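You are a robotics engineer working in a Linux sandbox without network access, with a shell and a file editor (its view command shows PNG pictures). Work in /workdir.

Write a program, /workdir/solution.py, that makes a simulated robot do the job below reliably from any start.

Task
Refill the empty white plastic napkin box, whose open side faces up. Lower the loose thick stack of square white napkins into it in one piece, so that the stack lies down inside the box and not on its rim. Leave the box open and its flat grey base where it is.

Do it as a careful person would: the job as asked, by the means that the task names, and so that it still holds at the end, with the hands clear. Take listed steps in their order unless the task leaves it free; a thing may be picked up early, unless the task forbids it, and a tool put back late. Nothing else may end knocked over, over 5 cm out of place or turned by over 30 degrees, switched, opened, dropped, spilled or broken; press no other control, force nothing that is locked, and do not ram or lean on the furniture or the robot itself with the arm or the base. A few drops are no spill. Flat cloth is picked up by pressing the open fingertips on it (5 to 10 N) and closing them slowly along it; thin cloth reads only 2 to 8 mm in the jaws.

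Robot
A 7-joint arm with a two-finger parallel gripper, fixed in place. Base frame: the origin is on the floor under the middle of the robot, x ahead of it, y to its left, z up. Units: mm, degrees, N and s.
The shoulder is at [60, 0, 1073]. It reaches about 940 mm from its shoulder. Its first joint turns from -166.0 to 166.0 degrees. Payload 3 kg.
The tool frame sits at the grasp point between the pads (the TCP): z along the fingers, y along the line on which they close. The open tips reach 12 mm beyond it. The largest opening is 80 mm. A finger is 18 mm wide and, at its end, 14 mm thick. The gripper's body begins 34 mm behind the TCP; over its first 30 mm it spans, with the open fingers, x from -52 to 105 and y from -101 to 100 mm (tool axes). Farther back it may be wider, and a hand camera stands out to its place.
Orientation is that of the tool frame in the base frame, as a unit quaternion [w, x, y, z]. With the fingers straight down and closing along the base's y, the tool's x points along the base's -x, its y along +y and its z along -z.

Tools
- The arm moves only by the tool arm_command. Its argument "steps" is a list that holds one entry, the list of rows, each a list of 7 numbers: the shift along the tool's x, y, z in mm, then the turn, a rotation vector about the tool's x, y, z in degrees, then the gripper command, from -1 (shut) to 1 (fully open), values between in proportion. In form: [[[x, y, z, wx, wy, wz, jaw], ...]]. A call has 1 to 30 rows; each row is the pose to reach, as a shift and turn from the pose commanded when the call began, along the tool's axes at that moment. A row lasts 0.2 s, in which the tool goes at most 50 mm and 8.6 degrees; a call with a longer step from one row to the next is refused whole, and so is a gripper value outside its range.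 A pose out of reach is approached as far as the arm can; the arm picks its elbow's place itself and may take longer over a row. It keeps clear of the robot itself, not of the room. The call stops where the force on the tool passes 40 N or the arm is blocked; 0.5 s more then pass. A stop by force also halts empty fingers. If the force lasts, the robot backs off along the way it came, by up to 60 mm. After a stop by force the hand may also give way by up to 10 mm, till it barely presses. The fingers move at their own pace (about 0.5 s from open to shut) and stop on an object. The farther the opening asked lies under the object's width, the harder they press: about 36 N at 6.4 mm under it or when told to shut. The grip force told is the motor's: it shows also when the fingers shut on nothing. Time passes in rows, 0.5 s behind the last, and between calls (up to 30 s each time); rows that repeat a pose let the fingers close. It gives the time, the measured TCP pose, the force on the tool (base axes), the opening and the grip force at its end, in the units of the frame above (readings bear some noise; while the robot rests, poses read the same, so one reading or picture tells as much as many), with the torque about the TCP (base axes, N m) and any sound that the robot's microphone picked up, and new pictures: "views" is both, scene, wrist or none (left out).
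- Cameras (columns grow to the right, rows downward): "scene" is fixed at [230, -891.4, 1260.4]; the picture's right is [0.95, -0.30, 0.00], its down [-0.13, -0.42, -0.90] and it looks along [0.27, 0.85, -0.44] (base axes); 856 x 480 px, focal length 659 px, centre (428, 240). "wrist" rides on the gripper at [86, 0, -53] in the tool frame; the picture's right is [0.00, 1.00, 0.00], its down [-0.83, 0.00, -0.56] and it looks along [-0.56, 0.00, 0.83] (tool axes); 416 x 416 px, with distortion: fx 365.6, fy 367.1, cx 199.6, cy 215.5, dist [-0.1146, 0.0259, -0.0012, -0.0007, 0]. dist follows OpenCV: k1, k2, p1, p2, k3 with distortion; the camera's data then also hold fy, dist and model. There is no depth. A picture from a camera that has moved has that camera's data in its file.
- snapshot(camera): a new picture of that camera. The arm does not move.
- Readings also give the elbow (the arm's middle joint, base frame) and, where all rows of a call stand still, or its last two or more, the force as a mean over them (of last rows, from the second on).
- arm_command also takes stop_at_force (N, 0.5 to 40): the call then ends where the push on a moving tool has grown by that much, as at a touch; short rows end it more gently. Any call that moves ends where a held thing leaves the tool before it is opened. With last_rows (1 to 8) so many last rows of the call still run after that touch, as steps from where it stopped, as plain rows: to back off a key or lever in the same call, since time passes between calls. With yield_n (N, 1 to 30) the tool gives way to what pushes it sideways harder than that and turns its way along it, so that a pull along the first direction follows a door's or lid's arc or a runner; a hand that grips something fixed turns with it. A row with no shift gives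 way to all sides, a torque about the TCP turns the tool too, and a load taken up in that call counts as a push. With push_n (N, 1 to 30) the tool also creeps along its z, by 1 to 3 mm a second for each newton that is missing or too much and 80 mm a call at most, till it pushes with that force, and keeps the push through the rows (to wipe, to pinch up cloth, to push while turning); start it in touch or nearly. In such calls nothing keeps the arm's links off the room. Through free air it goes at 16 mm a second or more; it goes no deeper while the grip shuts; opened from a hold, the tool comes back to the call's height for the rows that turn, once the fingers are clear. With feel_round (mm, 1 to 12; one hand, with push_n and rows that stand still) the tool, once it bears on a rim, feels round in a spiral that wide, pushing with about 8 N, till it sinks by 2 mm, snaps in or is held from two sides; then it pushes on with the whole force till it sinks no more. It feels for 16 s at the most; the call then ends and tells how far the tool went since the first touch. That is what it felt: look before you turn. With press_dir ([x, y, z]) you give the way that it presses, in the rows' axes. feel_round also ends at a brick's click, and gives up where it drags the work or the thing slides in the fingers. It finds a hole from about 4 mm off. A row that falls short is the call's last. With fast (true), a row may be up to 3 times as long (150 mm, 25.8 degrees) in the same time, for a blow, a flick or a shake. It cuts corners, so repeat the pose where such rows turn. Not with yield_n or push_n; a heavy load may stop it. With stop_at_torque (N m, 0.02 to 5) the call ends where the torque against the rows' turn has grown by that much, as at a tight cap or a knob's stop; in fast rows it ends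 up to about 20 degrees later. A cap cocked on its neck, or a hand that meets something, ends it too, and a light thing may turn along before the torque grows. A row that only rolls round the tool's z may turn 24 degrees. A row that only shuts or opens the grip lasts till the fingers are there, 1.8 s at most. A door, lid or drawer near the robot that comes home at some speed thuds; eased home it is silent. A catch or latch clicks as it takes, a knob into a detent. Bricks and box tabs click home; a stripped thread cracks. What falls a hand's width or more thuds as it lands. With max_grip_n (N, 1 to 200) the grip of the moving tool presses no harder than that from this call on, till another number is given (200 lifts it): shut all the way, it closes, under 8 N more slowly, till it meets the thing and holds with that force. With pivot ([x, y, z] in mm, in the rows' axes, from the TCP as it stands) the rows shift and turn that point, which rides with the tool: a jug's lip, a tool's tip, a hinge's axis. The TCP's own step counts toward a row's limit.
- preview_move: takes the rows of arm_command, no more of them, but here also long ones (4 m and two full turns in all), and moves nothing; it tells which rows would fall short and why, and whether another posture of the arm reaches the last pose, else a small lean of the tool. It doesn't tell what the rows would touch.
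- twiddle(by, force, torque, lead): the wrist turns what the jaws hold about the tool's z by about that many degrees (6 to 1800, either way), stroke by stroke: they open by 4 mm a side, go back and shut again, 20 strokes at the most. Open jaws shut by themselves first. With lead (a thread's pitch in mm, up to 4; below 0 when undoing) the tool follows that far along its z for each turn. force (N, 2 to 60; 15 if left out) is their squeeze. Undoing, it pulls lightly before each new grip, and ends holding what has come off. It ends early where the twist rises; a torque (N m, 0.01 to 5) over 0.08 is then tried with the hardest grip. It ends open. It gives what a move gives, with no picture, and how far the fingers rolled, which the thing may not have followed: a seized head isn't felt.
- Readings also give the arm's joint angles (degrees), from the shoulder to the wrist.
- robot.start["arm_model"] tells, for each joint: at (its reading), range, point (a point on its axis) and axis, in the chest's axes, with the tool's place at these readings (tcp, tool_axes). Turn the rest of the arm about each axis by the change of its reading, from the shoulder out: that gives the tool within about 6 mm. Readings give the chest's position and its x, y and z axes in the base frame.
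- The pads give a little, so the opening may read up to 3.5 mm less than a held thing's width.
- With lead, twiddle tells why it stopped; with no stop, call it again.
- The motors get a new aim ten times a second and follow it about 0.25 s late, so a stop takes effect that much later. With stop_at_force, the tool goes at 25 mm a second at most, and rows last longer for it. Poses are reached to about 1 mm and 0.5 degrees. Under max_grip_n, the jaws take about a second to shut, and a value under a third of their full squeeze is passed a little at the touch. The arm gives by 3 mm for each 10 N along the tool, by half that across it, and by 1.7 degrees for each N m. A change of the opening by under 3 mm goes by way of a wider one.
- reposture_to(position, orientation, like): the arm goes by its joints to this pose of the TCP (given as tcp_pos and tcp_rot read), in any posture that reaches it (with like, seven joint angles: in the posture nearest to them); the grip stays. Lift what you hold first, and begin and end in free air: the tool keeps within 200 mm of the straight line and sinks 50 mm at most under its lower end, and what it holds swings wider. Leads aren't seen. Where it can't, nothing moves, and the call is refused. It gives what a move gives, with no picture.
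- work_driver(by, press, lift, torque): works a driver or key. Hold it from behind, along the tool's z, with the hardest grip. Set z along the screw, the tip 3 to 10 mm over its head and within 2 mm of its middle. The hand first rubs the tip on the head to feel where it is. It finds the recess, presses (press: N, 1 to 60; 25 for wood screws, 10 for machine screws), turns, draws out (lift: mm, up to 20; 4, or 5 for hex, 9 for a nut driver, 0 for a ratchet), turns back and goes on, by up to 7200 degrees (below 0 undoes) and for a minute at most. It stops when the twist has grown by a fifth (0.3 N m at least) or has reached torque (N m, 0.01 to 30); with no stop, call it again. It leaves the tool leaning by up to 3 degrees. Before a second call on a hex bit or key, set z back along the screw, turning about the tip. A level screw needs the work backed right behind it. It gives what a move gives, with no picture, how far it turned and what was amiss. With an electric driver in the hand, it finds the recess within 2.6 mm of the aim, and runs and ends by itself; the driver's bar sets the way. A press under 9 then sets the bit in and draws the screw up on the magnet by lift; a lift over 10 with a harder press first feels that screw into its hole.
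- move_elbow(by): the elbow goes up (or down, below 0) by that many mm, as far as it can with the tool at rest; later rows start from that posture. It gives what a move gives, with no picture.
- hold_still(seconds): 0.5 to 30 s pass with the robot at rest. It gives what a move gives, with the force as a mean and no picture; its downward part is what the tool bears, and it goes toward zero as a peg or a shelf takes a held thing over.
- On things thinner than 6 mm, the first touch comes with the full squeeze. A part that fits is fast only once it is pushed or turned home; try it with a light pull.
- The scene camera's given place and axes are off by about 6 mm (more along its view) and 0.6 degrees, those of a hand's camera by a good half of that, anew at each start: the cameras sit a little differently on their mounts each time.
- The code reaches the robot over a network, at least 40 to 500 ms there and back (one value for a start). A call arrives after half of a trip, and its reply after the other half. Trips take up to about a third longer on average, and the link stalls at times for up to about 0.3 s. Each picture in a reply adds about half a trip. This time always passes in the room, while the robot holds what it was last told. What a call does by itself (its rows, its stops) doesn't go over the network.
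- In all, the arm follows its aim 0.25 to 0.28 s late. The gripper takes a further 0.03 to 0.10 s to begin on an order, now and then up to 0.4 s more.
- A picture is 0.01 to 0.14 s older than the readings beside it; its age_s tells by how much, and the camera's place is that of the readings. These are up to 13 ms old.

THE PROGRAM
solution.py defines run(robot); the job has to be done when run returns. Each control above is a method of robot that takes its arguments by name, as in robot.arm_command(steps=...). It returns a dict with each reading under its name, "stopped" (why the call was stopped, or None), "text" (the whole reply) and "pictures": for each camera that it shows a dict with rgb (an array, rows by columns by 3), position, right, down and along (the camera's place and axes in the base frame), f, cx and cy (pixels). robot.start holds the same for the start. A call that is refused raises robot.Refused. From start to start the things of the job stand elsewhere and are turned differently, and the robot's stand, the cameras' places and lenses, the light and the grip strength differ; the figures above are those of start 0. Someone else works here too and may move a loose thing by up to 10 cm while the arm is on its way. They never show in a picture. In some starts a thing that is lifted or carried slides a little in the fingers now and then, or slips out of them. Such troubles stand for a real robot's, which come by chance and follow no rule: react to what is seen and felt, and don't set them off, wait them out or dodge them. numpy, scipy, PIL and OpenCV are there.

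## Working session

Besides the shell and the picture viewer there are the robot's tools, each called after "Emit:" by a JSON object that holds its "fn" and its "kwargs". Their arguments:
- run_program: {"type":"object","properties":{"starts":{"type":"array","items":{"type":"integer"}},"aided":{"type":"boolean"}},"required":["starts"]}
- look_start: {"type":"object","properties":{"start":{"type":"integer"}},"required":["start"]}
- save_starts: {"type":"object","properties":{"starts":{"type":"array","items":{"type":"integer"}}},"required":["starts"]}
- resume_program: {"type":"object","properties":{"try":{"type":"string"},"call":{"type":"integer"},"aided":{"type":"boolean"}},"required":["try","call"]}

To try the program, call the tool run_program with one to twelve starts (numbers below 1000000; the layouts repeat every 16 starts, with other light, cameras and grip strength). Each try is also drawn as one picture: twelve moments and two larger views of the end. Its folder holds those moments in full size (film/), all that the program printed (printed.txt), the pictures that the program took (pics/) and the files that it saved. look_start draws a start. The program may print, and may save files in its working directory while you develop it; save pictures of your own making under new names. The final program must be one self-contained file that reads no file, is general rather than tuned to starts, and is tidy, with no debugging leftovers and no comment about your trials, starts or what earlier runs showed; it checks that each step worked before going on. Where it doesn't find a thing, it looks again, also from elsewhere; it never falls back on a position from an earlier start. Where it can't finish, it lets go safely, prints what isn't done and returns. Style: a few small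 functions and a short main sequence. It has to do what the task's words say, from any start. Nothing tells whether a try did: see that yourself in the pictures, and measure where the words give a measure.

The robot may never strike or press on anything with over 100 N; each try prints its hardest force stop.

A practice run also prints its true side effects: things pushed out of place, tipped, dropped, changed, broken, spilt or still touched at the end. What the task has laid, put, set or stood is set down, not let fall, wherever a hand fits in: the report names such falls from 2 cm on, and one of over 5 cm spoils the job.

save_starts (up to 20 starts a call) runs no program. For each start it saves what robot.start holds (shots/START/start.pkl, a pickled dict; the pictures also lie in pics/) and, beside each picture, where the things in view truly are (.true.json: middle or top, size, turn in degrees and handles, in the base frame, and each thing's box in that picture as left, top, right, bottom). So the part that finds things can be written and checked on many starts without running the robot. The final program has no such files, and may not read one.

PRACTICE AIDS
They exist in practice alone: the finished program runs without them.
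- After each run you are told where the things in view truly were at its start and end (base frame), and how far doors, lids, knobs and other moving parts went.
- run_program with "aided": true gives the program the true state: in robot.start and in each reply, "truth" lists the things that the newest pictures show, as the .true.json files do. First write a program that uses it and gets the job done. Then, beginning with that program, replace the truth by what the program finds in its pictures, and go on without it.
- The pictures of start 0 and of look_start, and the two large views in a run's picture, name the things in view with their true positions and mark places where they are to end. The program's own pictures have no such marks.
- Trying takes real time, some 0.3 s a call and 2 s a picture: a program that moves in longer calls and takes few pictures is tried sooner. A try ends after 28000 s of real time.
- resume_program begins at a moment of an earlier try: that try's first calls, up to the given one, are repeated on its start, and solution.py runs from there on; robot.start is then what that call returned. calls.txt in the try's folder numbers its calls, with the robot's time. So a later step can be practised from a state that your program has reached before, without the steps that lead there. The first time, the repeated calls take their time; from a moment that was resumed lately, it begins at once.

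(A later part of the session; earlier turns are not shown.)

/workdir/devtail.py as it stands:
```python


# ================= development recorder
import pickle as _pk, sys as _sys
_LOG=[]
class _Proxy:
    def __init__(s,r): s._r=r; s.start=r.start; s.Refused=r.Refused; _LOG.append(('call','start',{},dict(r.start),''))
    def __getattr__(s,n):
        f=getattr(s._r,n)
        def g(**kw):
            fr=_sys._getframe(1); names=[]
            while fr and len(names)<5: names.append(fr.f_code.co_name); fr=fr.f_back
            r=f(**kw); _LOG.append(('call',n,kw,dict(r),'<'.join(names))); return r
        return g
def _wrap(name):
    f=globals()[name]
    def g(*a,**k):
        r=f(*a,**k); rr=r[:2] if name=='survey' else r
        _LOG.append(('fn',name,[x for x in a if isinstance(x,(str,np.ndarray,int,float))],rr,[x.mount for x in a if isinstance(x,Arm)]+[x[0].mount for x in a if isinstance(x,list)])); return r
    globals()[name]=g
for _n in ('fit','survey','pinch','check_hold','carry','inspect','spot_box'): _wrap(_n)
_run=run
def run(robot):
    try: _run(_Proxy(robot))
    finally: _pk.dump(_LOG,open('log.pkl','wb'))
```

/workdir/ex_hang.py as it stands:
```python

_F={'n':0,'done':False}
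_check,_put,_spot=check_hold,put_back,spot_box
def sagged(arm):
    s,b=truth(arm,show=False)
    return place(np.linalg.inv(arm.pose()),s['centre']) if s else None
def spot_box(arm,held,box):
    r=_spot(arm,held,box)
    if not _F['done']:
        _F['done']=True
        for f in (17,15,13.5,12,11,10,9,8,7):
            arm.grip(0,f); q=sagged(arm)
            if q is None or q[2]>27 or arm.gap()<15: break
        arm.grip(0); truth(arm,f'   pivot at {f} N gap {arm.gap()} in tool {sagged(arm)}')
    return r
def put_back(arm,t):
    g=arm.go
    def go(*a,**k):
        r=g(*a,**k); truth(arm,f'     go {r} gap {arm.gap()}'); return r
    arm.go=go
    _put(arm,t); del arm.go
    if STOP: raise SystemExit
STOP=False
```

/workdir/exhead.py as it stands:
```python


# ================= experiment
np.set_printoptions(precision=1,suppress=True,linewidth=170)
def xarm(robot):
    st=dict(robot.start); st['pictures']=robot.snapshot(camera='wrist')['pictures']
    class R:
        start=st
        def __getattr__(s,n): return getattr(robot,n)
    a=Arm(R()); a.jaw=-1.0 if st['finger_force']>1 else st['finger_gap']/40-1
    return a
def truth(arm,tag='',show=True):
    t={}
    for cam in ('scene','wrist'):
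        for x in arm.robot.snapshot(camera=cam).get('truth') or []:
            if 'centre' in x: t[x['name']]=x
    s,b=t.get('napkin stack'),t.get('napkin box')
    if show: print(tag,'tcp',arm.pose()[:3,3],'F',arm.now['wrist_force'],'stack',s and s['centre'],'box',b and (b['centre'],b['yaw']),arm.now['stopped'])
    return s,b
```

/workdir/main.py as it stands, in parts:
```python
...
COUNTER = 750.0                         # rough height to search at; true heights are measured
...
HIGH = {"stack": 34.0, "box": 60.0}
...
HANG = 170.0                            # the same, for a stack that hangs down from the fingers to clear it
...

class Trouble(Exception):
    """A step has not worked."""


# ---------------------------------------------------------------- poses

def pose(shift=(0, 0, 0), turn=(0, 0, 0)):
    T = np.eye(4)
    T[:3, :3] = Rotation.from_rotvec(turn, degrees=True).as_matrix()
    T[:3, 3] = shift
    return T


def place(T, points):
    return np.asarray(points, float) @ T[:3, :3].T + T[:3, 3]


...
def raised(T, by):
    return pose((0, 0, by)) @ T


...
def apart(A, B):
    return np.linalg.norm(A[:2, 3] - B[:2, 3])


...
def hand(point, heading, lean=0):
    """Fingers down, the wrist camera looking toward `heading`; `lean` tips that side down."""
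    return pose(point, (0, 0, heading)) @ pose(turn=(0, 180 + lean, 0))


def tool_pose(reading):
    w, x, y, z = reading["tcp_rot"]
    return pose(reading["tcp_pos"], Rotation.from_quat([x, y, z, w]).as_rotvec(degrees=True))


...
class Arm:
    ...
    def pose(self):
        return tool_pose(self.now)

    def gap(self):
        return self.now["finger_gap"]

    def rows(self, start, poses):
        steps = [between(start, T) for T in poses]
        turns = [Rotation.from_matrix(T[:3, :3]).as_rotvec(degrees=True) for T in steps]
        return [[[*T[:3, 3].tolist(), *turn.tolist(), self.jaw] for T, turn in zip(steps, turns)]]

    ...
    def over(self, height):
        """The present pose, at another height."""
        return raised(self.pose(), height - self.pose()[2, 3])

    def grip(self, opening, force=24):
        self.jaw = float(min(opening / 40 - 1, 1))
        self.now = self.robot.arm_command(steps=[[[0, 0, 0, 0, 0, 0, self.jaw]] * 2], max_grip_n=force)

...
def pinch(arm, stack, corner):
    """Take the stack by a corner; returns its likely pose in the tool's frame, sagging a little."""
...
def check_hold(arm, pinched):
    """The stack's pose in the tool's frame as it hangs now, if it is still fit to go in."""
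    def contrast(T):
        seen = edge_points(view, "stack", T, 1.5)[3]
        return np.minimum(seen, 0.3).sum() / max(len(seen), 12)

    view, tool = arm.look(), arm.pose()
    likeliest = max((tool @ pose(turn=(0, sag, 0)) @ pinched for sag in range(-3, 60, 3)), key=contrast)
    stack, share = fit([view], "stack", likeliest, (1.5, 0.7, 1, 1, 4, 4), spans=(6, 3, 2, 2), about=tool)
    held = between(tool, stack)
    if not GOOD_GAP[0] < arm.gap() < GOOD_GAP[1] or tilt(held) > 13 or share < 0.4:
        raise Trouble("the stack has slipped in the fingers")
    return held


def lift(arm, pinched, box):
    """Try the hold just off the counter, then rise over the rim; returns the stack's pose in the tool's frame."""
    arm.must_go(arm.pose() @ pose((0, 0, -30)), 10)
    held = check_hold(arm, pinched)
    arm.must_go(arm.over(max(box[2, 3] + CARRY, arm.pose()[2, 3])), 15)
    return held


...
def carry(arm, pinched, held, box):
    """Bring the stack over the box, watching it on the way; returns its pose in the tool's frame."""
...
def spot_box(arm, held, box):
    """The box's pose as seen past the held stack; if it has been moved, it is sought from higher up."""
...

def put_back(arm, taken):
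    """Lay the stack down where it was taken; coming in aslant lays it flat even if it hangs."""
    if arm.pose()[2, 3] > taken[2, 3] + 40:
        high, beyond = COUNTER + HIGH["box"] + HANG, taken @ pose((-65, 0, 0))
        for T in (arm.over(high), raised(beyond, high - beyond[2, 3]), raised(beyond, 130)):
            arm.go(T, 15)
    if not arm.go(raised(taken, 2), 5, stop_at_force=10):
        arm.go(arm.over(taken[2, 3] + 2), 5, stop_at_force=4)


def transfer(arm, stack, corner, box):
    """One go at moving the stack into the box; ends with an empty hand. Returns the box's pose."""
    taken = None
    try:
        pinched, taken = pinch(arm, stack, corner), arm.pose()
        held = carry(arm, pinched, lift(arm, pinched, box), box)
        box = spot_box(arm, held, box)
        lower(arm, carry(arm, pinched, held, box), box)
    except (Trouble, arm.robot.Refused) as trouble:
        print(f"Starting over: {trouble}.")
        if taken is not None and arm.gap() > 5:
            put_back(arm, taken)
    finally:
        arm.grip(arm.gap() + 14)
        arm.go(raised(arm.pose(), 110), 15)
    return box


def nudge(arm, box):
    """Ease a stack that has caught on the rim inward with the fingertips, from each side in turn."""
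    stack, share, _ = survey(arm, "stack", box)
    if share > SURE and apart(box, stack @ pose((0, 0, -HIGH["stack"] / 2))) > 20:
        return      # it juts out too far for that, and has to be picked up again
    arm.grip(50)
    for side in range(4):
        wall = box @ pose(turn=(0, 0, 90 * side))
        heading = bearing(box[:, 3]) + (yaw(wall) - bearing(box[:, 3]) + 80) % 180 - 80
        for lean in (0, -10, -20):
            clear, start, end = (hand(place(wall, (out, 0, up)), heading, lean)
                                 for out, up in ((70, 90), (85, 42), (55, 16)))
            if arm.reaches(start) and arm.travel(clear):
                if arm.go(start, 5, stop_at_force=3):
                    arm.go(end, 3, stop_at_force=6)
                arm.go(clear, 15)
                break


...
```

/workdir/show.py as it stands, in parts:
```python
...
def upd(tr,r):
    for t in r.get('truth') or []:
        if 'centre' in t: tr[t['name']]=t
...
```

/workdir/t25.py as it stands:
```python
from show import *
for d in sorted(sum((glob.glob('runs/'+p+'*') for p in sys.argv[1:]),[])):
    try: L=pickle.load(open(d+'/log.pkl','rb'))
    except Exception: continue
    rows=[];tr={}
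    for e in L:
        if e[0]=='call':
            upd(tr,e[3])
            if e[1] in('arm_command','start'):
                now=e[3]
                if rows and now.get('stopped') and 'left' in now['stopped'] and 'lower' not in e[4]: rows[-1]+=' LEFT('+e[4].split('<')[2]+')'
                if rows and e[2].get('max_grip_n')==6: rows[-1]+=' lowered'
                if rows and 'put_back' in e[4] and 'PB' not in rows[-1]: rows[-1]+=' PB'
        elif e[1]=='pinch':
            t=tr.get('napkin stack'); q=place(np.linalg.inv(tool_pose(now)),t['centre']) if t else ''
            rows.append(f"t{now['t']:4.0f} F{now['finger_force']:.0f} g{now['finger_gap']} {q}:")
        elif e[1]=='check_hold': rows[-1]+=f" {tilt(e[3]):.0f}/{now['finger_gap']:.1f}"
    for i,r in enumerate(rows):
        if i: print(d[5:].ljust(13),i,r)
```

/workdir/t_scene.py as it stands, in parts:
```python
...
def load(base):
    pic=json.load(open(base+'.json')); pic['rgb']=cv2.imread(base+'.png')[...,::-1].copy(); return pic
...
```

Emit:
{"fn": "run_program", "kwargs": {"starts": [0,16,1,2,3,6,7,8,10,11,12,13], "aided": true}}

```text
start 0: the program ran to its end; ended at 550 s after 384 calls; force stops 0; side effects: none; picture: runs/033_start0/film.png
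truly, at the start (base frame, mm): napkin stack middle [520.0, -100.0, 767.0]; napkin box top [499.0, -327.0, 753.0], turned -65.0 degrees; napkin box middle [499.0, -327.0, 780.0], turned -65.0 degrees
truly, at the end (base frame, mm): napkin stack middle [535.0, -131.0, 802.0]; napkin box top [498.0, -327.0, 753.0], turned -65.0 degrees; napkin box middle [498.0, -327.0, 780.0], turned -65.0 degrees
   pivot at 12 N gap 23.9 in tool [-52.6   0.3  42.8] tcp [ 440.6 -302.4  869. ] F [-0.2, -1.0, -0.1] stack [490.0, -320.0, 826.0] box ([498.0, -327.0, 780.0], -65.0) None
Starting over: the stack has slipped in the fingers.
     go True gap 23.8 tcp [ 437.3 -307.4  979.1] F [0.7, -0.6, -0.3] stack [468.0, -318.0, 919.0] box ([498.0, -327.0, 780.0], -65.0) None
     go False gap 0.0 tcp [ 506.2 -167.3  978.8] F [0.4, 0.4, -0.4] stack [535.0, -131.0, 802.0] box ([498.0, -327.0, 780.0], -65.0) stopped in row 13: the held thing left the tool; the commanded pose is now the measured one
     go True gap 0.0 tcp [ 522.6 -102.8  906.9] F [0.3, 0.3, 0.6] stack [535.0, -131.0, 802.0] box ([498.0, -327.0, 780.0], -65.0) None
     go True gap 0.0 tcp [470.9 -65.1 782.5] F [0.4, 0.0, 0.1] stack [535.0, -131.0, 802.0] box ([498.0, -327.0, 780.0], -65.0) None
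Starting over: the stack is not in sight.
Starting over: the stack is not in sight.
Starting over: the stack is not in sight.
Starting over: the stack is not in sight.
Starting over: the stack is not in sight.
Starting over: the stack is not in sight.
Starting over: the stack is not in sight.
Not done: the stack was not seen lying in the box.

start 16: the program ran to its end; ended at 161 s after 149 calls; force stops 0; side effects: none; picture: runs/033_start16/film.png
truly, at the start (base frame, mm): napkin stack middle [520.0, -100.0, 767.0]; napkin box top [499.0, -327.0, 753.0], turned -65.0 degrees; napkin box middle [499.0, -327.0, 780.0], turned -65.0 degrees
truly, at the end (base frame, mm): napkin stack middle [494.0, -327.0, 769.0]; napkin box top [498.0, -327.0, 753.0], turned -65.0 degrees; napkin box middle [498.0, -327.0, 780.0], turned -65.0 degrees
   pivot at 10 N gap 23.8 in tool [-53.9  -0.6  40.3] tcp [ 439.6 -305.2  866.4] F [0.1, -0.1, 0.5] stack [490.0, -324.0, 826.0] box ([498.0, -327.0, 780.0], -65.0) None
Starting over: the stack has slipped in the fingers.
     go True gap 23.8 tcp [ 441.9 -309.3  979.7] F [0.4, 1.1, -0.7] stack [479.0, -322.0, 924.0] box ([498.0, -327.0, 780.0], -65.0) None
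     go True gap 23.8 tcp [ 522.3 -102.7  978.6] F [-0.3, 0.1, -0.1] stack [552.0, -126.0, 922.0] box ([498.0, -327.0, 780.0], -65.0) None
     go True gap 23.8 tcp [ 524.7 -102.6  911.3] F [-0.6, -0.3, -0.3] stack [554.0, -127.0, 855.0] box ([498.0, -327.0, 780.0], -65.0) None
     go True gap 16.7 tcp [473.1 -62.9 781.9] F [-1.0, -0.3, 0.5] stack [526.0, -106.0, 767.0] box ([498.0, -327.0, 780.0], -65.0) None
Starting over: the arm did not get there: stopped in row 8: the held thing left the tool; the commanded pose is now the measured one.
The stack lies in the box.

start 1: the program ran to its end; ended at 782 s after 567 calls; force stops 0; side effects: none; picture: runs/033_start1/film.png
truly, at the start (base frame, mm): napkin stack middle [438.0, 368.0, 767.0]
truly, at the end (base frame, mm): napkin stack middle [575.0, 244.0, 767.0]; napkin box top [592.0, 127.0, 753.0], turned -98.0 degrees; napkin box middle [592.0, 127.0, 780.0], turned -98.0 degrees
   pivot at 13.5 N gap 23.6 in tool [-50.6   0.   45. ] tcp [529.4 129.6 871.9] F [0.5, 0.2, 0.1] stack [570.0, 160.0, 827.0] box ([579.0, 166.0, 780.0], -98.0) None
Starting over: the stack has slipped in the fingers.
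     go True gap 23.6 tcp [529.8 129.3 980.1] F [0.0, 0.4, -0.4] stack [562.0, 153.0, 925.0] box ([579.0, 166.0, 780.0], -98.0) None
     go True gap 15.6 tcp [441.4 367.5 979.6] F [-0.1, 0.6, -0.7] stack [466.0, 369.0, 910.0] box ([579.0, 166.0, 780.0], -98.0) None
     go True gap 15.6 tcp [443.1 367.1 909.7] F [0.3, -0.5, -0.8] stack [469.0, 368.0, 840.0] box ([579.0, 166.0, 780.0], -98.0) None
     go True gap 11.7 tcp [376.9 360.7 782.4] F [0.4, -0.6, 0.1] stack [448.0, 368.0, 767.0] box ([579.0, 166.0, 780.0], -98.0) None
Starting over: the arm did not get there: stopped in row 8: the held thing left the tool; the commanded pose is now the measured one.
Starting over: the stack has slipped in the fingers.
     go True gap 12.1 tcp [510.3 375.8 781.6] F [0.2, 0.7, -0.7] stack [531.0, 307.0, 767.0] box ([579.0, 166.0, 780.0], -98.0) None
Starting over: the arm did not get there: stopped in row 6: the held thing left the tool; the commanded pose is now the measured one.
Starting over: the stack has slipped in the fingers.
     go True gap 24.1 tcp [532.3 234.  979.2] F [-0.9, 0.0, -0.7] stack [568.0, 225.0, 921.0] box ([580.0, 159.0, 780.0], -95.0) None
     go True gap 24.0 tcp [557.7 270.7 980.1] F [-0.2, -0.8, 0.0] stack [578.0, 247.0, 919.0] box ([580.0, 159.0, 780.0], -95.0) None
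     go True gap 16.7 tcp [556.2 271.4 910.3] F [-0.4, 0.2, 0.5] stack [572.0, 253.0, 841.0] box ([585.0, 142.0, 780.0], -103.0) None
     go True gap 11.7 tcp [515.2 319.6 782.1] F [0.6, -0.1, 0.9] stack [560.0, 265.0, 768.0] box ([587.0, 133.0, 780.0], -99.0) None
Starting over: the arm did not get there: out of reach.
Starting over: the corner is not well pinched.
Starting over: the corner is not well pinched.
Not done: the stack was not seen lying in the box.

start 2: the program ran to its end; ended at 113 s after 87 calls; force stops 0; side effects: none; picture: runs/033_start2/film.png
truly, at the start (base frame, mm): napkin stack middle [438.0, 368.0, 767.0]
truly, at the end (base frame, mm): napkin stack middle [734.0, 362.0, 769.0]; napkin box top [730.0, 363.0, 753.0], turned -144.0 degrees; napkin box middle [730.0, 363.0, 780.0], turned -144.0 degrees; napkin box base middle [666.0, 596.0, 757.0], turned -43.0 degrees
   pivot at 10 N gap 0.1 in tool [-67.2   0.7 100.7] tcp [668.  372.5 870. ] F [-0.2, 0.2, -0.7] stack [734.0, 362.0, 769.0] box ([730.0, 363.0, 780.0], -144.0) None
Starting over: the stack has slipped in the fingers.
The stack lies in the box.

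start 3: the program ran to its end; ended at 177 s after 163 calls; force stops 0; side effects: none; picture: runs/033_start3/film.png
truly, at the start (base frame, mm): napkin stack middle [368.0, 368.0, 767.0]; napkin wrapper middle [247.0, 655.0, 769.0]
truly, at the end (base frame, mm): napkin stack middle [580.0, 263.0, 769.0]; napkin box top [582.0, 263.0, 753.0], turned 55.0 degrees; napkin box middle [582.0, 263.0, 780.0], turned 55.0 degrees; napkin box base middle [596.0, 596.0, 757.0], turned -43.0 degrees
   pivot at 10 N gap 23.7 in tool [-51.   -0.7  45. ] tcp [520.4 253.2 870.8] F [1.2, 0.1, -0.1] stack [571.0, 261.0, 826.0] box ([580.0, 262.0, 780.0], 55.0) None
Starting over: the stack has slipped in the fingers.
     go True gap 23.7 tcp [520.2 250.8 980.2] F [-0.1, 0.3, -0.4] stack [556.0, 257.0, 923.0] box ([580.0, 262.0, 780.0], 55.0) None
     go True gap 23.7 tcp [372.5 369.8 979.5] F [-0.2, -0.1, -0.4] stack [409.0, 374.0, 922.0] box ([580.0, 262.0, 780.0], 55.0) None
     go True gap 23.7 tcp [372.6 368.8 909.2] F [0.2, -0.2, -0.5] stack [409.0, 373.0, 852.0] box ([580.0, 262.0, 780.0], 55.0) None
     go True gap 16.2 tcp [307.7 362.2 781.8] F [-0.3, 0.8, 0.3] stack [375.0, 371.0, 768.0] box ([580.0, 262.0, 780.0], 55.0) None
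The stack lies in the box.

start 6: the program ran to its end; ended at 174 s after 158 calls; force stops 0; side effects: none; picture: runs/033_start6/film.png
truly, at the start (base frame, mm): napkin stack middle [438.0, 368.0, 767.0]; napkin box top [643.0, 289.0, 753.0], turned 138.0 degrees; napkin box middle [643.0, 289.0, 780.0], turned 138.0 degrees
truly, at the end (base frame, mm): napkin stack middle [644.0, 287.0, 769.0]; napkin box top [646.0, 287.0, 753.0], turned 138.0 degrees; napkin box middle [646.0, 287.0, 780.0], turned 138.0 degrees; napkin box base middle [666.0, 596.0, 757.0], turned -43.0 degrees
   pivot at 12 N gap 23.2 in tool [-52.5  -0.   42.9] tcp [581.9 285.7 869.3] F [-0.6, -0.8, 0.1] stack [634.0, 288.0, 826.0] box ([642.0, 289.0, 780.0], 138.0) None
Starting over: the stack has slipped in the fingers.
     go True gap 19.2 tcp [579.1 286.8 978.9] F [-0.3, -0.2, -0.4] stack [618.0, 294.0, 920.0] box ([642.0, 289.0, 780.0], 138.0) None
     go True gap 19.2 tcp [443.4 364.7 980.7] F [0.0, 0.8, -1.2] stack [481.0, 375.0, 922.0] box ([642.0, 289.0, 780.0], 138.0) None
     go True gap 19.2 tcp [443.5 365.6 910.3] F [-0.4, -0.2, 0.4] stack [481.0, 375.0, 851.0] box ([642.0, 289.0, 780.0], 138.0) None
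     go True gap 15.5 tcp [379.  359.6 783. ] F [-0.5, 0.0, 1.2] stack [446.0, 369.0, 768.0] box ([642.0, 289.0, 780.0], 138.0) None
The stack lies in the box.

start 7: the program ran to its end; ended at 171 s after 164 calls; force stops 0; side effects: none; picture: runs/033_start7/film.png
truly, at the start (base frame, mm): napkin stack middle [403.0, 332.0, 767.0]; napkin box top [564.0, 232.0, 753.0], turned -32.0 degrees; napkin box middle [564.0, 232.0, 780.0], turned -32.0 degrees
truly, at the end (base frame, mm): napkin stack middle [564.0, 233.0, 769.0]; napkin box top [566.0, 232.0, 753.0], turned -32.0 degrees; napkin box middle [566.0, 232.0, 780.0], turned -32.0 degrees; napkin box base middle [631.0, 560.0, 757.0], turned -43.0 degrees
   pivot at 10 N gap 24.1 in tool [-53.3   0.3  41.5] tcp [504.2 216.7 867.6] F [0.4, 1.1, -0.4] stack [556.0, 229.0, 826.0] box ([563.0, 232.0, 780.0], -32.0) None
Starting over: the stack has slipped in the fingers.
     go True gap 23.3 tcp [502.9 217.6 979.4] F [0.5, 0.5, -1.3] stack [540.0, 226.0, 922.0] box ([563.0, 232.0, 780.0], -32.0) None
     go True gap 23.3 tcp [406.6 332.7 981.7] F [1.0, 0.3, -1.1] stack [444.0, 337.0, 925.0] box ([563.0, 232.0, 780.0], -32.0) None
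     go True gap 23.3 tcp [407.7 334.4 908.7] F [0.8, -1.2, -1.1] stack [445.0, 338.0, 851.0] box ([563.0, 232.0, 780.0], -32.0) None
     go True gap 16.3 tcp [342.4 323.5 782. ] F [0.1, 0.1, 0.7] stack [410.0, 331.0, 768.0] box ([563.0, 232.0, 780.0], -32.0) None
The stack lies in the box.

start 8: the program ran to its end; ended at 174 s after 166 calls; force stops 0; side effects: none; picture: runs/033_start8/film.png
truly, at the start (base frame, mm): napkin stack middle [438.0, 368.0, 767.0]; napkin box top [561.0, 218.0, 753.0], turned 34.0 degrees; napkin box middle [561.0, 218.0, 780.0], turned 34.0 degrees
truly, at the end (base frame, mm): napkin stack middle [560.0, 218.0, 769.0]; napkin box top [563.0, 218.0, 753.0], turned 34.0 degrees; napkin box middle [563.0, 218.0, 780.0], turned 34.0 degrees
   pivot at 9 N gap 23.6 in tool [-52.   -0.4  43.1] tcp [501.3 230.1 869.2] F [-0.7, 0.1, 0.3] stack [552.0, 219.0, 826.0] box ([560.0, 218.0, 780.0], 34.0) None
Starting over: the stack has slipped in the fingers.
     go True gap 21.5 tcp [500.9 230.8 981.1] F [-0.2, -0.7, -0.6] stack [535.0, 229.0, 920.0] box ([560.0, 218.0, 780.0], 34.0) None
     go True gap 21.5 tcp [442.8 367.  979.4] F [0.1, -0.6, -0.5] stack [475.0, 374.0, 918.0] box ([560.0, 218.0, 780.0], 34.0) None
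     go True gap 21.5 tcp [441.4 369.5 911.5] F [0.4, 0.3, -0.7] stack [474.0, 377.0, 850.0] box ([560.0, 218.0, 780.0], 34.0) None
     go True gap 12.3 tcp [377.4 359.2 781.2] F [-0.2, -0.2, -0.6] stack [448.0, 366.0, 767.0] box ([560.0, 218.0, 780.0], 34.0) None
The stack lies in the box.

start 10: the program ran to its end; ended at 196 s after 163 calls; force stops 0; side effects: none; picture: runs/033_start10/film.png
truly, at the start (base frame, mm): napkin stack middle [570.0, -100.0, 767.0]; napkin box top [503.0, -389.0, 753.0], turned 83.0 degrees; napkin box middle [503.0, -389.0, 780.0], turned 83.0 degrees
truly, at the end (base frame, mm): napkin stack middle [501.0, -388.0, 769.0]; napkin box top [503.0, -390.0, 753.0], turned 83.0 degrees; napkin box middle [503.0, -390.0, 780.0], turned 83.0 degrees
   pivot at 10 N gap 22.8 in tool [-50.8  -0.1  45.2] tcp [ 464.2 -340.7  871.2] F [0.4, -0.8, 0.4] stack [495.0, -381.0, 826.0] box ([502.0, -388.0, 780.0], 83.0) None
Starting over: the stack has slipped in the fingers.
     go True gap 23.0 tcp [ 464.4 -338.2  977.3] F [-0.6, 0.0, -1.0] stack [491.0, -372.0, 924.0] box ([502.0, -388.0, 780.0], 83.0) None
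     go True gap 14.4 tcp [ 575.1 -102.8  980.3] F [-0.1, -1.0, -0.8] stack [592.0, -120.0, 911.0] box ([502.0, -388.0, 780.0], 83.0) None
     go True gap 14.3 tcp [ 572.8 -104.1  910.2] F [-0.6, -0.9, 0.2] stack [590.0, -121.0, 840.0] box ([502.0, -388.0, 780.0], 83.0) None
     go False gap 13.3 tcp [557.7 -87.7 872. ] F [-0.2, -1.3, 0.3] stack [592.0, -119.0, 815.0] box ([502.0, -388.0, 780.0], 83.0) stopped in row 11: the force on the tool changed by as much as was asked; the commanded pose now lies on the row's line, as far along as the tool got
     go True gap 12.0 tcp [557.5 -88.4 781.1] F [0.3, -0.2, 0.3] stack [611.0, -135.0, 767.0] box ([502.0, -388.0, 780.0], 83.0) None
The stack lies in the box.

start 11: the program ran to its end; ended at 100 s after 95 calls; force stops 0; side effects: none; picture: runs/033_start11/film.png
truly, at the start (base frame, mm): napkin stack middle [438.0, 368.0, 767.0]; napkin box top [681.0, 343.0, 753.0], turned 27.0 degrees; napkin wrapper middle [318.0, 655.0, 769.0]; napkin box middle [681.0, 343.0, 780.0], turned 27.0 degrees
truly, at the end (base frame, mm): napkin stack middle [681.0, 343.0, 769.0]; napkin box top [680.0, 344.0, 753.0], turned 27.0 degrees; napkin box middle [680.0, 344.0, 780.0], turned 27.0 degrees; napkin box base middle [666.0, 596.0, 757.0], turned -43.0 degrees
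   pivot at 8 N gap 0.8 in tool [-62.    0.3  99.2] tcp [661.8 284.3 868.4] F [0.6, -0.4, 0.6] stack [681.0, 343.0, 769.0] box ([680.0, 344.0, 780.0], 27.0) None
Starting over: the stack has slipped in the fingers.
The stack lies in the box.

start 12: the program ran to its end; ended at 223 s after 154 calls; force stops 0; side effects: none; picture: runs/033_start12/film.png
truly, at the start (base frame, mm): napkin stack middle [403.0, 403.0, 767.0]; napkin box top [618.0, 335.0, 753.0], turned -147.0 degrees; napkin wrapper middle [282.0, 690.0, 769.0]
truly, at the end (base frame, mm): napkin stack middle [616.0, 333.0, 769.0]; napkin box top [617.0, 335.0, 753.0], turned -148.0 degrees; napkin box middle [617.0, 335.0, 780.0], turned -148.0 degrees; napkin box base middle [631.0, 631.0, 757.0], turned -43.0 degrees
   pivot at 15 N gap 20.9 in tool [-50.9   6.7  46.6] tcp [557.1 347.6 870.7] F [0.4, 0.0, 1.1] stack [608.0, 342.0, 824.0] box ([615.0, 335.0, 780.0], -148.0) None
Starting over: the stack has slipped in the fingers.
     go True gap 20.9 tcp [557.4 350.2 980.2] F [0.2, -0.6, -0.8] stack [598.0, 346.0, 923.0] box ([615.0, 335.0, 780.0], -148.0) None
     go True gap 20.9 tcp [406.  404.  979.4] F [0.3, -0.6, 0.0] stack [444.0, 413.0, 921.0] box ([615.0, 335.0, 780.0], -148.0) None
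     go True gap 20.9 tcp [406.2 402.1 910.2] F [0.5, 0.0, -0.9] stack [444.0, 411.0, 852.0] box ([615.0, 335.0, 780.0], -148.0) None
     go True gap 15.7 tcp [341.7 395.8 782.2] F [0.5, -0.6, 0.5] stack [410.0, 403.0, 767.0] box ([615.0, 335.0, 780.0], -148.0) None
The stack lies in the box.

start 13: the program ran to its end; ended at 84 s after 82 calls; force stops 0; side effects: none; picture: runs/033_start13/film.png
truly, at the start (base frame, mm): napkin stack middle [438.0, 438.0, 767.0]; napkin box top [717.0, 359.0, 753.0], turned -59.0 degrees
truly, at the end (base frame, mm): napkin stack middle [721.0, 358.0, 769.0]; napkin box top [717.0, 359.0, 753.0], turned -59.0 degrees; napkin box middle [717.0, 359.0, 780.0], turned -59.0 degrees; napkin box base middle [666.0, 666.0, 757.0], turned -43.0 degrees
   pivot at 12 N gap 0.0 in tool [-67.2   1.1 100. ] tcp [655.8 375.7 868.7] F [-0.1, 0.3, -0.1] stack [721.0, 358.0, 769.0] box ([717.0, 359.0, 780.0], -59.0) None
Starting over: the stack has slipped in the fingers.
The stack lies in the box.
```

```bash
cd /workdir && cp main.py solution.py; python3 t25.py 033; cat > t26.py <<'E'
from show import *
for d in sys.argv[1:]:
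    L=pickle.load(open('runs/'+d+'/log.pkl','rb')); tr={}; print(d); first=True
    for e in L:
        if e[0]=='call':
            upd(tr,e[3])
            if e[1] in('arm_command','start'): now=e[3]
        elif e[1]=='pinch':
            t=tr['napkin stack']
            if first: print(t); first=False
            k=np.array(t['corners']); T=np.linalg.inv(tool_pose(now))
            print(' size',t.get('size'),'sides',np.linalg.norm(k-np.roll(k,1,0),axis=1),'in tool',place(T,k).round(1).tolist())
E
python3 t26.py 033_start1 033_start16 033_start3; python3 show.py 033_start16 m | sed -n 55,135p
```

```text
033_start1    1 t 138 F21 g24.6 [-63.9   0.4  11.1]: 0/24.6 LEFT(carry)
033_start1    2 t 199 F20 g26.7 [-62.6  -1.2  13.3]: PB
033_start1    3 t 263 F21 g25.1 [-63.7   0.5  11.8]: 3/25.1 0/24.8 LEFT(carry)
033_start1    4 t 381 F20 g27.1 [-62.3  -0.5  12.6]: 7/26.6 PB
033_start10   1 t 158 F24 g24.6 [-63.2   0.4  11.6]: 3/24.3 2/24.5 4/24.5 4/24.5 lowered
033_start12   1 t 176 F20 g24.4 [-63.4   0.4  12.7]: 3/24.0 1/24.0 1/24.0 1/24.0 lowered
033_start16   1 t 137 F21 g25.0 [-63.2   0.1  12.2]: 4/25.0 2/25.0 LEFT(carry)
033_start3    1 t 141 F22 g25.4 [-62.3   0.3  12.9]: 5/25.3 4/25.3 5/25.3 6/25.3 lowered
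033_start6    1 t 138 F19 g25.6 [-63.3   0.9  12.1]: 3/24.4 4/24.4 3/24.4 1/24.4 lowered
033_start7    1 t 137 F22 g25.7 [-62.9   0.3  11.5]: 2/25.4 3/25.3 6/25.3 5/25.3 lowered
033_start8    1 t 139 F20 g25.1 [-62.9   0.5  12. ]: 3/25.0 0/25.0 2/24.9 2/24.9 lowered
033_start1
{'name': 'napkin stack', 'centre': [440.0, 368.0, 767.0], 'corners': [[512.0, 376.0, 783.0], [431.0, 439.0, 772.0], [368.0, 360.0, 763.0], [448.0, 295.0, 784.0]], 'top_z': 785.0}
 size None sides [103.2 103.2 101.4 105.2] in tool [[-135.1, -0.0, -3.1], [-61.8, 71.7, 8.1], [9.6, 0.3, 17.8], [-62.5, -73.4, -3.4]]
 size None sides [103.9 103.2 100.8 103.9] in tool [[-136.3, 1.7, -4.1], [-61.5, 71.9, 6.6], [7.5, -1.0, 16.2], [-64.1, -73.0, -5.5]]
 size None sides [108.6 102.1  99.8 106.8] in tool [[-62.4, 71.6, 28.1], [8.9, -0.6, 16.6], [-59.8, -73.0, 17.5], [-136.4, -1.5, -3.0]]
 size None sides [103.4 103.5 101.  104.4] in tool [[-135.8, 2.0, -4.3], [-61.1, 72.8, 6.3], [8.2, -0.2, 15.9], [-64.0, -72.5, -5.6]]
 size None sides [103.3 103.4 100.5 105.8] in tool [[-62.4, 71.3, -3.2], [9.4, -0.5, 16.4], [-60.9, -72.3, 16.3], [-136.3, -1.0, -4.2]]
033_start16
{'name': 'napkin stack', 'centre': [522.0, -102.0, 767.0], 'corners': [[579.0, -147.0, 783.0], [566.0, -45.0, 772.0], [466.0, -57.0, 763.0], [476.0, -159.0, 784.0]], 'top_z': 785.0}
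 size None sides [103.7 103.4 101.1 104.6] in tool [[-135.3, 0.1, -3.1], [-61.6, 71.8, 7.3], [9.2, 0.2, 16.6], [-62.2, -73.5, -3.9]]
 size None sides [102.8 107.5 100.6 104. ] in tool [[-135.2, 1.7, -3.7], [-60.3, 72.2, 27.6], [8.0, -0.9, 16.2], [-64.0, -72.5, -6.1]]
033_start3
{'name': 'napkin stack', 'centre': [370.0, 369.0, 767.0], 'corners': [[442.0, 376.0, 783.0], [361.0, 440.0, 752.0], [298.0, 361.0, 764.0], [377.0, 295.0, 784.0]], 'top_z': 786.0}
 size None sides [103.9 107.8 101.8 104.9] in tool [[-134.9, -1.4, -3.1], [-61.7, 71.6, 27.5], [10.0, 0.4, 15.4], [-60.9, -74.4, -4.2]]
 size None sides [103.3 104.8 101.  104.8] in tool [[-135.8, -1.0, -2.9], [-61.3, 72.0, 7.8], [9.3, 0.3, 16.8], [-62.1, -73.3, -4.9]]
  89 go<travel<survey<g<inspect               p=[ 496.9 -304.3  941.9] gap 30.5 F=[-0.1, 0.2, 0.6] None
  92 go<travel<survey<g<inspect               p=[ 432.7 -306.9  938. ] gap 30.5 F=[-0.1, -0.7, 0.0] None
  95 go<travel<survey<g<inspect               p=[ 497.8 -337.7  980. ] gap 30.5 F=[0.2, -0.5, 0.1] None
  96 fit box [ 497.9 -327.5  809.9] share 0.97 err [-0.1 -0.5 -0.1] dyaw 0.4 tilt 0.0 mount [0.  0.2 0.3] [-1.3  1.   0.6]
  96 fit box [ 497.9 -327.4  809.9] share 0.97 err [-0.1 -0.4 -0.1] dyaw 0.4 tilt 0.0 mount [0.  0.2 0.3] [-1.3  1.   0.6]
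  96 survey box share 0.9722222222222222
  96 fit stack [ 499.  -323.9  761.8] share 0.00 err [ -28.  -216.9  -22.2] dyaw 19.2 tilt 0.0 mount [0.  0.2 0.3] [-1.3  1.   0.6]
  96 fit stack [ 493.6 -326.5  763.7] share 0.00 err [ -33.4 -219.5  -20.3] dyaw 19.2 tilt 0.0 mount [0.  0.2 0.3] [-1.3  1.   0.6]
  96 fit stack [ 495.8 -331.2  763.9] share 0.00 err [ -31.2 -224.2  -20.1] dyaw 19.0 tilt 0.0 mount [0.  0.2 0.3] [-1.3  1.   0.6]
  96 fit stack [ 501.  -328.7  760.5] share 0.00 err [ -26.  -221.7  -23.5] dyaw 19.0 tilt 0.0 mount [0.  0.2 0.3] [-1.3  1.   0.6]
  97 go<travel<survey<g<find                  p=[ 523.3 -150.8 1009.5] gap 30.5 F=[0.6, 0.5, -1.3] None
  98 go<travel<survey<g<find                  p=[ 517.2  -99.5 1017.5] gap 30.5 F=[0.4, -0.7, -0.4] None
  101 go<travel<survey<g<find                  p=[516.3 -95.8 914.6] gap 30.5 F=[0.2, -0.5, 0.1] None
  104 go<travel<survey<g<find                  p=[ 459.8 -119.8  912.7] gap 30.5 F=[0.6, 0.4, -0.5] None
  107 go<travel<survey<g<find                  p=[ 533.2 -124.7  955.3] gap 30.5 F=[-0.3, 0.4, -0.3] None
  108 fit stack [ 526.8 -108.4  784.9] share 0.97 err [-0.2 -1.4  0.9] dyaw -0.1 tilt 0.2 mount [ 0.7  0.5 -0.1] [-1.1 -0.4 -0.1]
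  108 survey stack share 0.9743589743589743
  109 go<travel<survey<g<find                  p=[ 497.1 -322.2 1041.8] gap 30.5 F=[0.6, 0.5, -0.5] None
  110 go<travel<survey<g<find                  p=[ 497.7 -323.1 1042.7] gap 30.5 F=[-0.2, 0.1, 0.3] None
  113 go<travel<survey<g<find                  p=[ 494.5 -309.6  943.7] gap 30.5 F=[0.1, 1.2, 0.5] None
  116 go<travel<survey<g<find                  p=[ 431.6 -309.2  936.2] gap 30.5 F=[0.4, 0.2, -0.2] None
  119 go<travel<survey<g<find                  p=[ 498.  -342.5  981.5] gap 30.5 F=[0.1, -0.1, 0.3] None
  120 fit box [ 498.  -327.5  809.1] share 0.99 err [-0.  -0.5 -0.9] dyaw 0.2 tilt 0.0 mount [ 1.1 -0.   1. ] [-1.2 -1.1  2.1]
  120 survey box share 0.9861111111111112
  121 grip<pinch<g<transfer<run                p=[ 498.  -342.4  981.5] gap 54.6 F=[-1.1, -0.1, 0.6] None
  122 go<must_go<pinch<g<transfer              p=[479.4 -69.6 892.4] gap 54.6 F=[0.1, 0.2, 0.6] None
  123 fit stack [ 527.1 -108.1  784. ] share 1.00 err [-0.  -1.1  0. ] dyaw -0.3 tilt 0.2 mount [ 1.1 -0.   1. ] [-1.2 -1.1  2.1]
  124 go<must_go<pinch<g<transfer              p=[477.7 -68.9 809.4] gap 54.6 F=[0.8, 0.3, -0.3] None
  125 fit stack [ 526.8 -107.7  784. ] share 1.00 err [-0.2 -0.7  0. ] dyaw -0.2 tilt 0.2 mount [ 1.1 -0.   1. ] [-1.2 -1.1  2.1]
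  126 go<must_go<settle<pinch<g                p=[482.9 -71.2 775.8] gap 54.6 F=[0.2, 0.5, 1.4] None
  127 go<must_go<settle<pinch<g                p=[479.7 -69.7 778.6] gap 54.6 F=[-0.6, -1.0, 0.5] None
  128 grip<pinch<g<transfer<run                p=[479.8 -69.7 778.8] gap 30.2 F=[0.3, 0.0, 0.3] None
  129 grip<pinch<g<transfer<run                p=[479.7 -69.4 779.2] gap 25.0 F=[0.2, 0.7, 0.6] None
  129 pinch gap 25.0 est [-61.    0.   15.9] true [-63.2   0.1  12.2] dyaw -1.2
  130 go<must_go<lift<transfer<run             p=[479.7 -69.  810.3] gap 25.0 F=[-0.3, -0.1, -0.5] None
  131 fit stack [ 530.2 -109.5  811.8] share 0.92 err [ 0.3 -0.8 -1.2] dyaw -0.9 tilt 3.7 mount [ 1.1 -0.   1. ] [-1.2 -1.1  2.1]
  131 check_hold gap 25.0 est [-63.6   0.1  15.5] true [-62.9   0.5  14.3] dyaw -0.9
  132 go<must_go<lift<transfer<run             p=[477.9 -71.3 866.7] gap 25.0 F=[0.5, 0.5, -1.0] None
  134 go<must_go<carry<g<transfer              p=[ 478.5 -176.8  868.1] gap 25.0 F=[0.4, -0.2, -1.2] None
  135 fit stack [ 532.6 -209.6  872.3] share 0.95 err [-0.8 -1.1  2.3] dyaw -1.2 tilt 1.9 mount [ 1.1 -0.   1. ] [-1.2 -1.1  2.1]
  135 check_hold gap 25.0 est [-62.8  -0.4  12.5] true [-62.9   1.   14.8] dyaw -1.2
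  136 go<must_go<carry<g<transfer              p=[ 438.7 -305.4  870.4] gap 3.0 F=[-0.1, -0.4, -0.6] stopped in row 8: the held thing left the tool; the commanded pose is now the measured one
  137 grip<transfer<run<run<<module>           p=[ 438.7 -305.4  870.4] gap 16.9 F=[-0.8, -0.5, -0.7] None
  138 go<transfer<run<run<<module>             p=[ 439.2 -305.2  978.9] gap 16.9 F=[-0.2, -0.9, -0.1] None
  139 go<travel<survey<g<inspect               p=[ 495.2 -321.7 1041.8] gap 16.9 F=[-0.5, -0.2, -0.8] None
  142 go<travel<survey<g<inspect               p=[ 494.3 -311.3  941.7] gap 16.9 F=[-0.9, 0.3, 0.3] None
  145 go<travel<survey<g<inspect               p=[ 435.6 -307.9  939.5] gap 16.9 F=[-0.4, 0.2, 0.1] None
  148 go<travel<survey<g<inspect               p=[ 496.3 -343.3  981.9] gap 16.9 F=[0.6, -0.1, 0.4] None
  149 fit box [ 497.5 -327.5  809.1] share 1.00 err [-0.5 -0.5 -0.9] dyaw 0.1 tilt 0.0 mount [ 1.1 -0.   1. ] [-1.2 -1.1  2.1]
  149 fit box [ 497.5 -327.5  809.1] share 1.00 err [-0.5 -0.5 -0.9] dyaw 0.1 tilt 0.0 mount [ 1.1 -0.   1. ] [-1.2 -1.1  2.1]
  149 survey box share 1.0
  149 fit stack [ 497.6 -326.8  784.6] share 0.75 err [ 3.6  0.2 -1.4] dyaw -0.5 tilt 0.0 mount [ 1.1 -0.   1. ] [-1.2 -1.1  2.1]
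```

```bash
cd /workdir && cp main.py main_v33.py && python3 - <<'E'
s=open('main.py').read()
s=s.replace('''class Trouble(Exception):
    """A step has not worked."""
''','''class Trouble(Exception):
    """A step has not worked."""


class Slipped(Trouble):
    """The stack no longer sits well in the fingers."""
''')
s=s.replace('raise Trouble("the stack has slipped in the fingers")','raise Slipped("the stack has slipped in the fingers")')
old=s[s.index('def put_back'):s.index('def nudge')]
new='''def put_back(arm, taken):
    """Lay the stack down where it was taken; coming in aslant lays it flat even if it hangs."""
    if arm.pose()[2, 3] > taken[2, 3] + 40:
        high, beyond = COUNTER + HIGH["box"] + HANG, taken @ pose((-65, 0, 0))
        for T in (arm.over(high), raised(beyond, high - beyond[2, 3]), raised(beyond, 130)):
            arm.go(T, 15)
            if not arm.holds():
                return
    if not arm.go(raised(taken, 2), 5, stop_at_force=10):
        arm.go(arm.over(taken[2, 3] + 2), 5, stop_at_force=4)


def transfer(arm, stack, corner, box):
    """One go at moving the stack into the box; ends with an empty hand. Returns the box's pose."""
    taken = None
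    try:
        pinched, taken = pinch(arm, stack, corner), arm.pose()
        held = carry(arm, pinched, lift(arm, pinched, box), box)
        box = spot_box(arm, held, box)
        lower(arm, carry(arm, pinched, held, box), box)
    except (Trouble, arm.robot.Refused) as trouble:
        print(f"Setback: {trouble}.")
        if taken is not None and arm.holds():
            if isinstance(trouble, Slipped) and apart(arm.pose() @ pinched, box) < 8:
                lower(arm, pinched, box)    # it already dips into the box
            else:
                put_back(arm, taken)
    finally:
        arm.grip(arm.gap() + 14)
        arm.go(raised(arm.pose(), 110), 15)
    return box


'''
s=s.replace(old,new)
s=s.replace('''    def rows(self, start, poses):''','''    def holds(self):
        return self.gap() > 5

    def rows(self, start, poses):''')
s=s.replace('print(f"Starting over: {trouble}.")','print(f"Setback: {trouble}.")')
open('main.py','w').write(s)
h=open('ex_hang.py').read()
h=h.replace("for f in (17,15,13.5,12,11,10,9,8,7):","for f in (17,15,14,13,12,11,10,9.5,9,8.5,8,7):")
h+='''
_lower=lower
def lower(arm,held,box):
    g=arm.go
    def go(*a,**k):
        r=g(*a,**k); truth(arm,f'     lower {r} gap {arm.gap()}'); return r
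    arm.go=go
    try: _lower(arm,held,box)
    finally: del arm.go
'''
open('ex_hang.py','w').write(h)
E
cat main.py exhead.py ex_hang.py devtail.py > solution.py && python3 -c "import solution"
```

```text
(no output)
```

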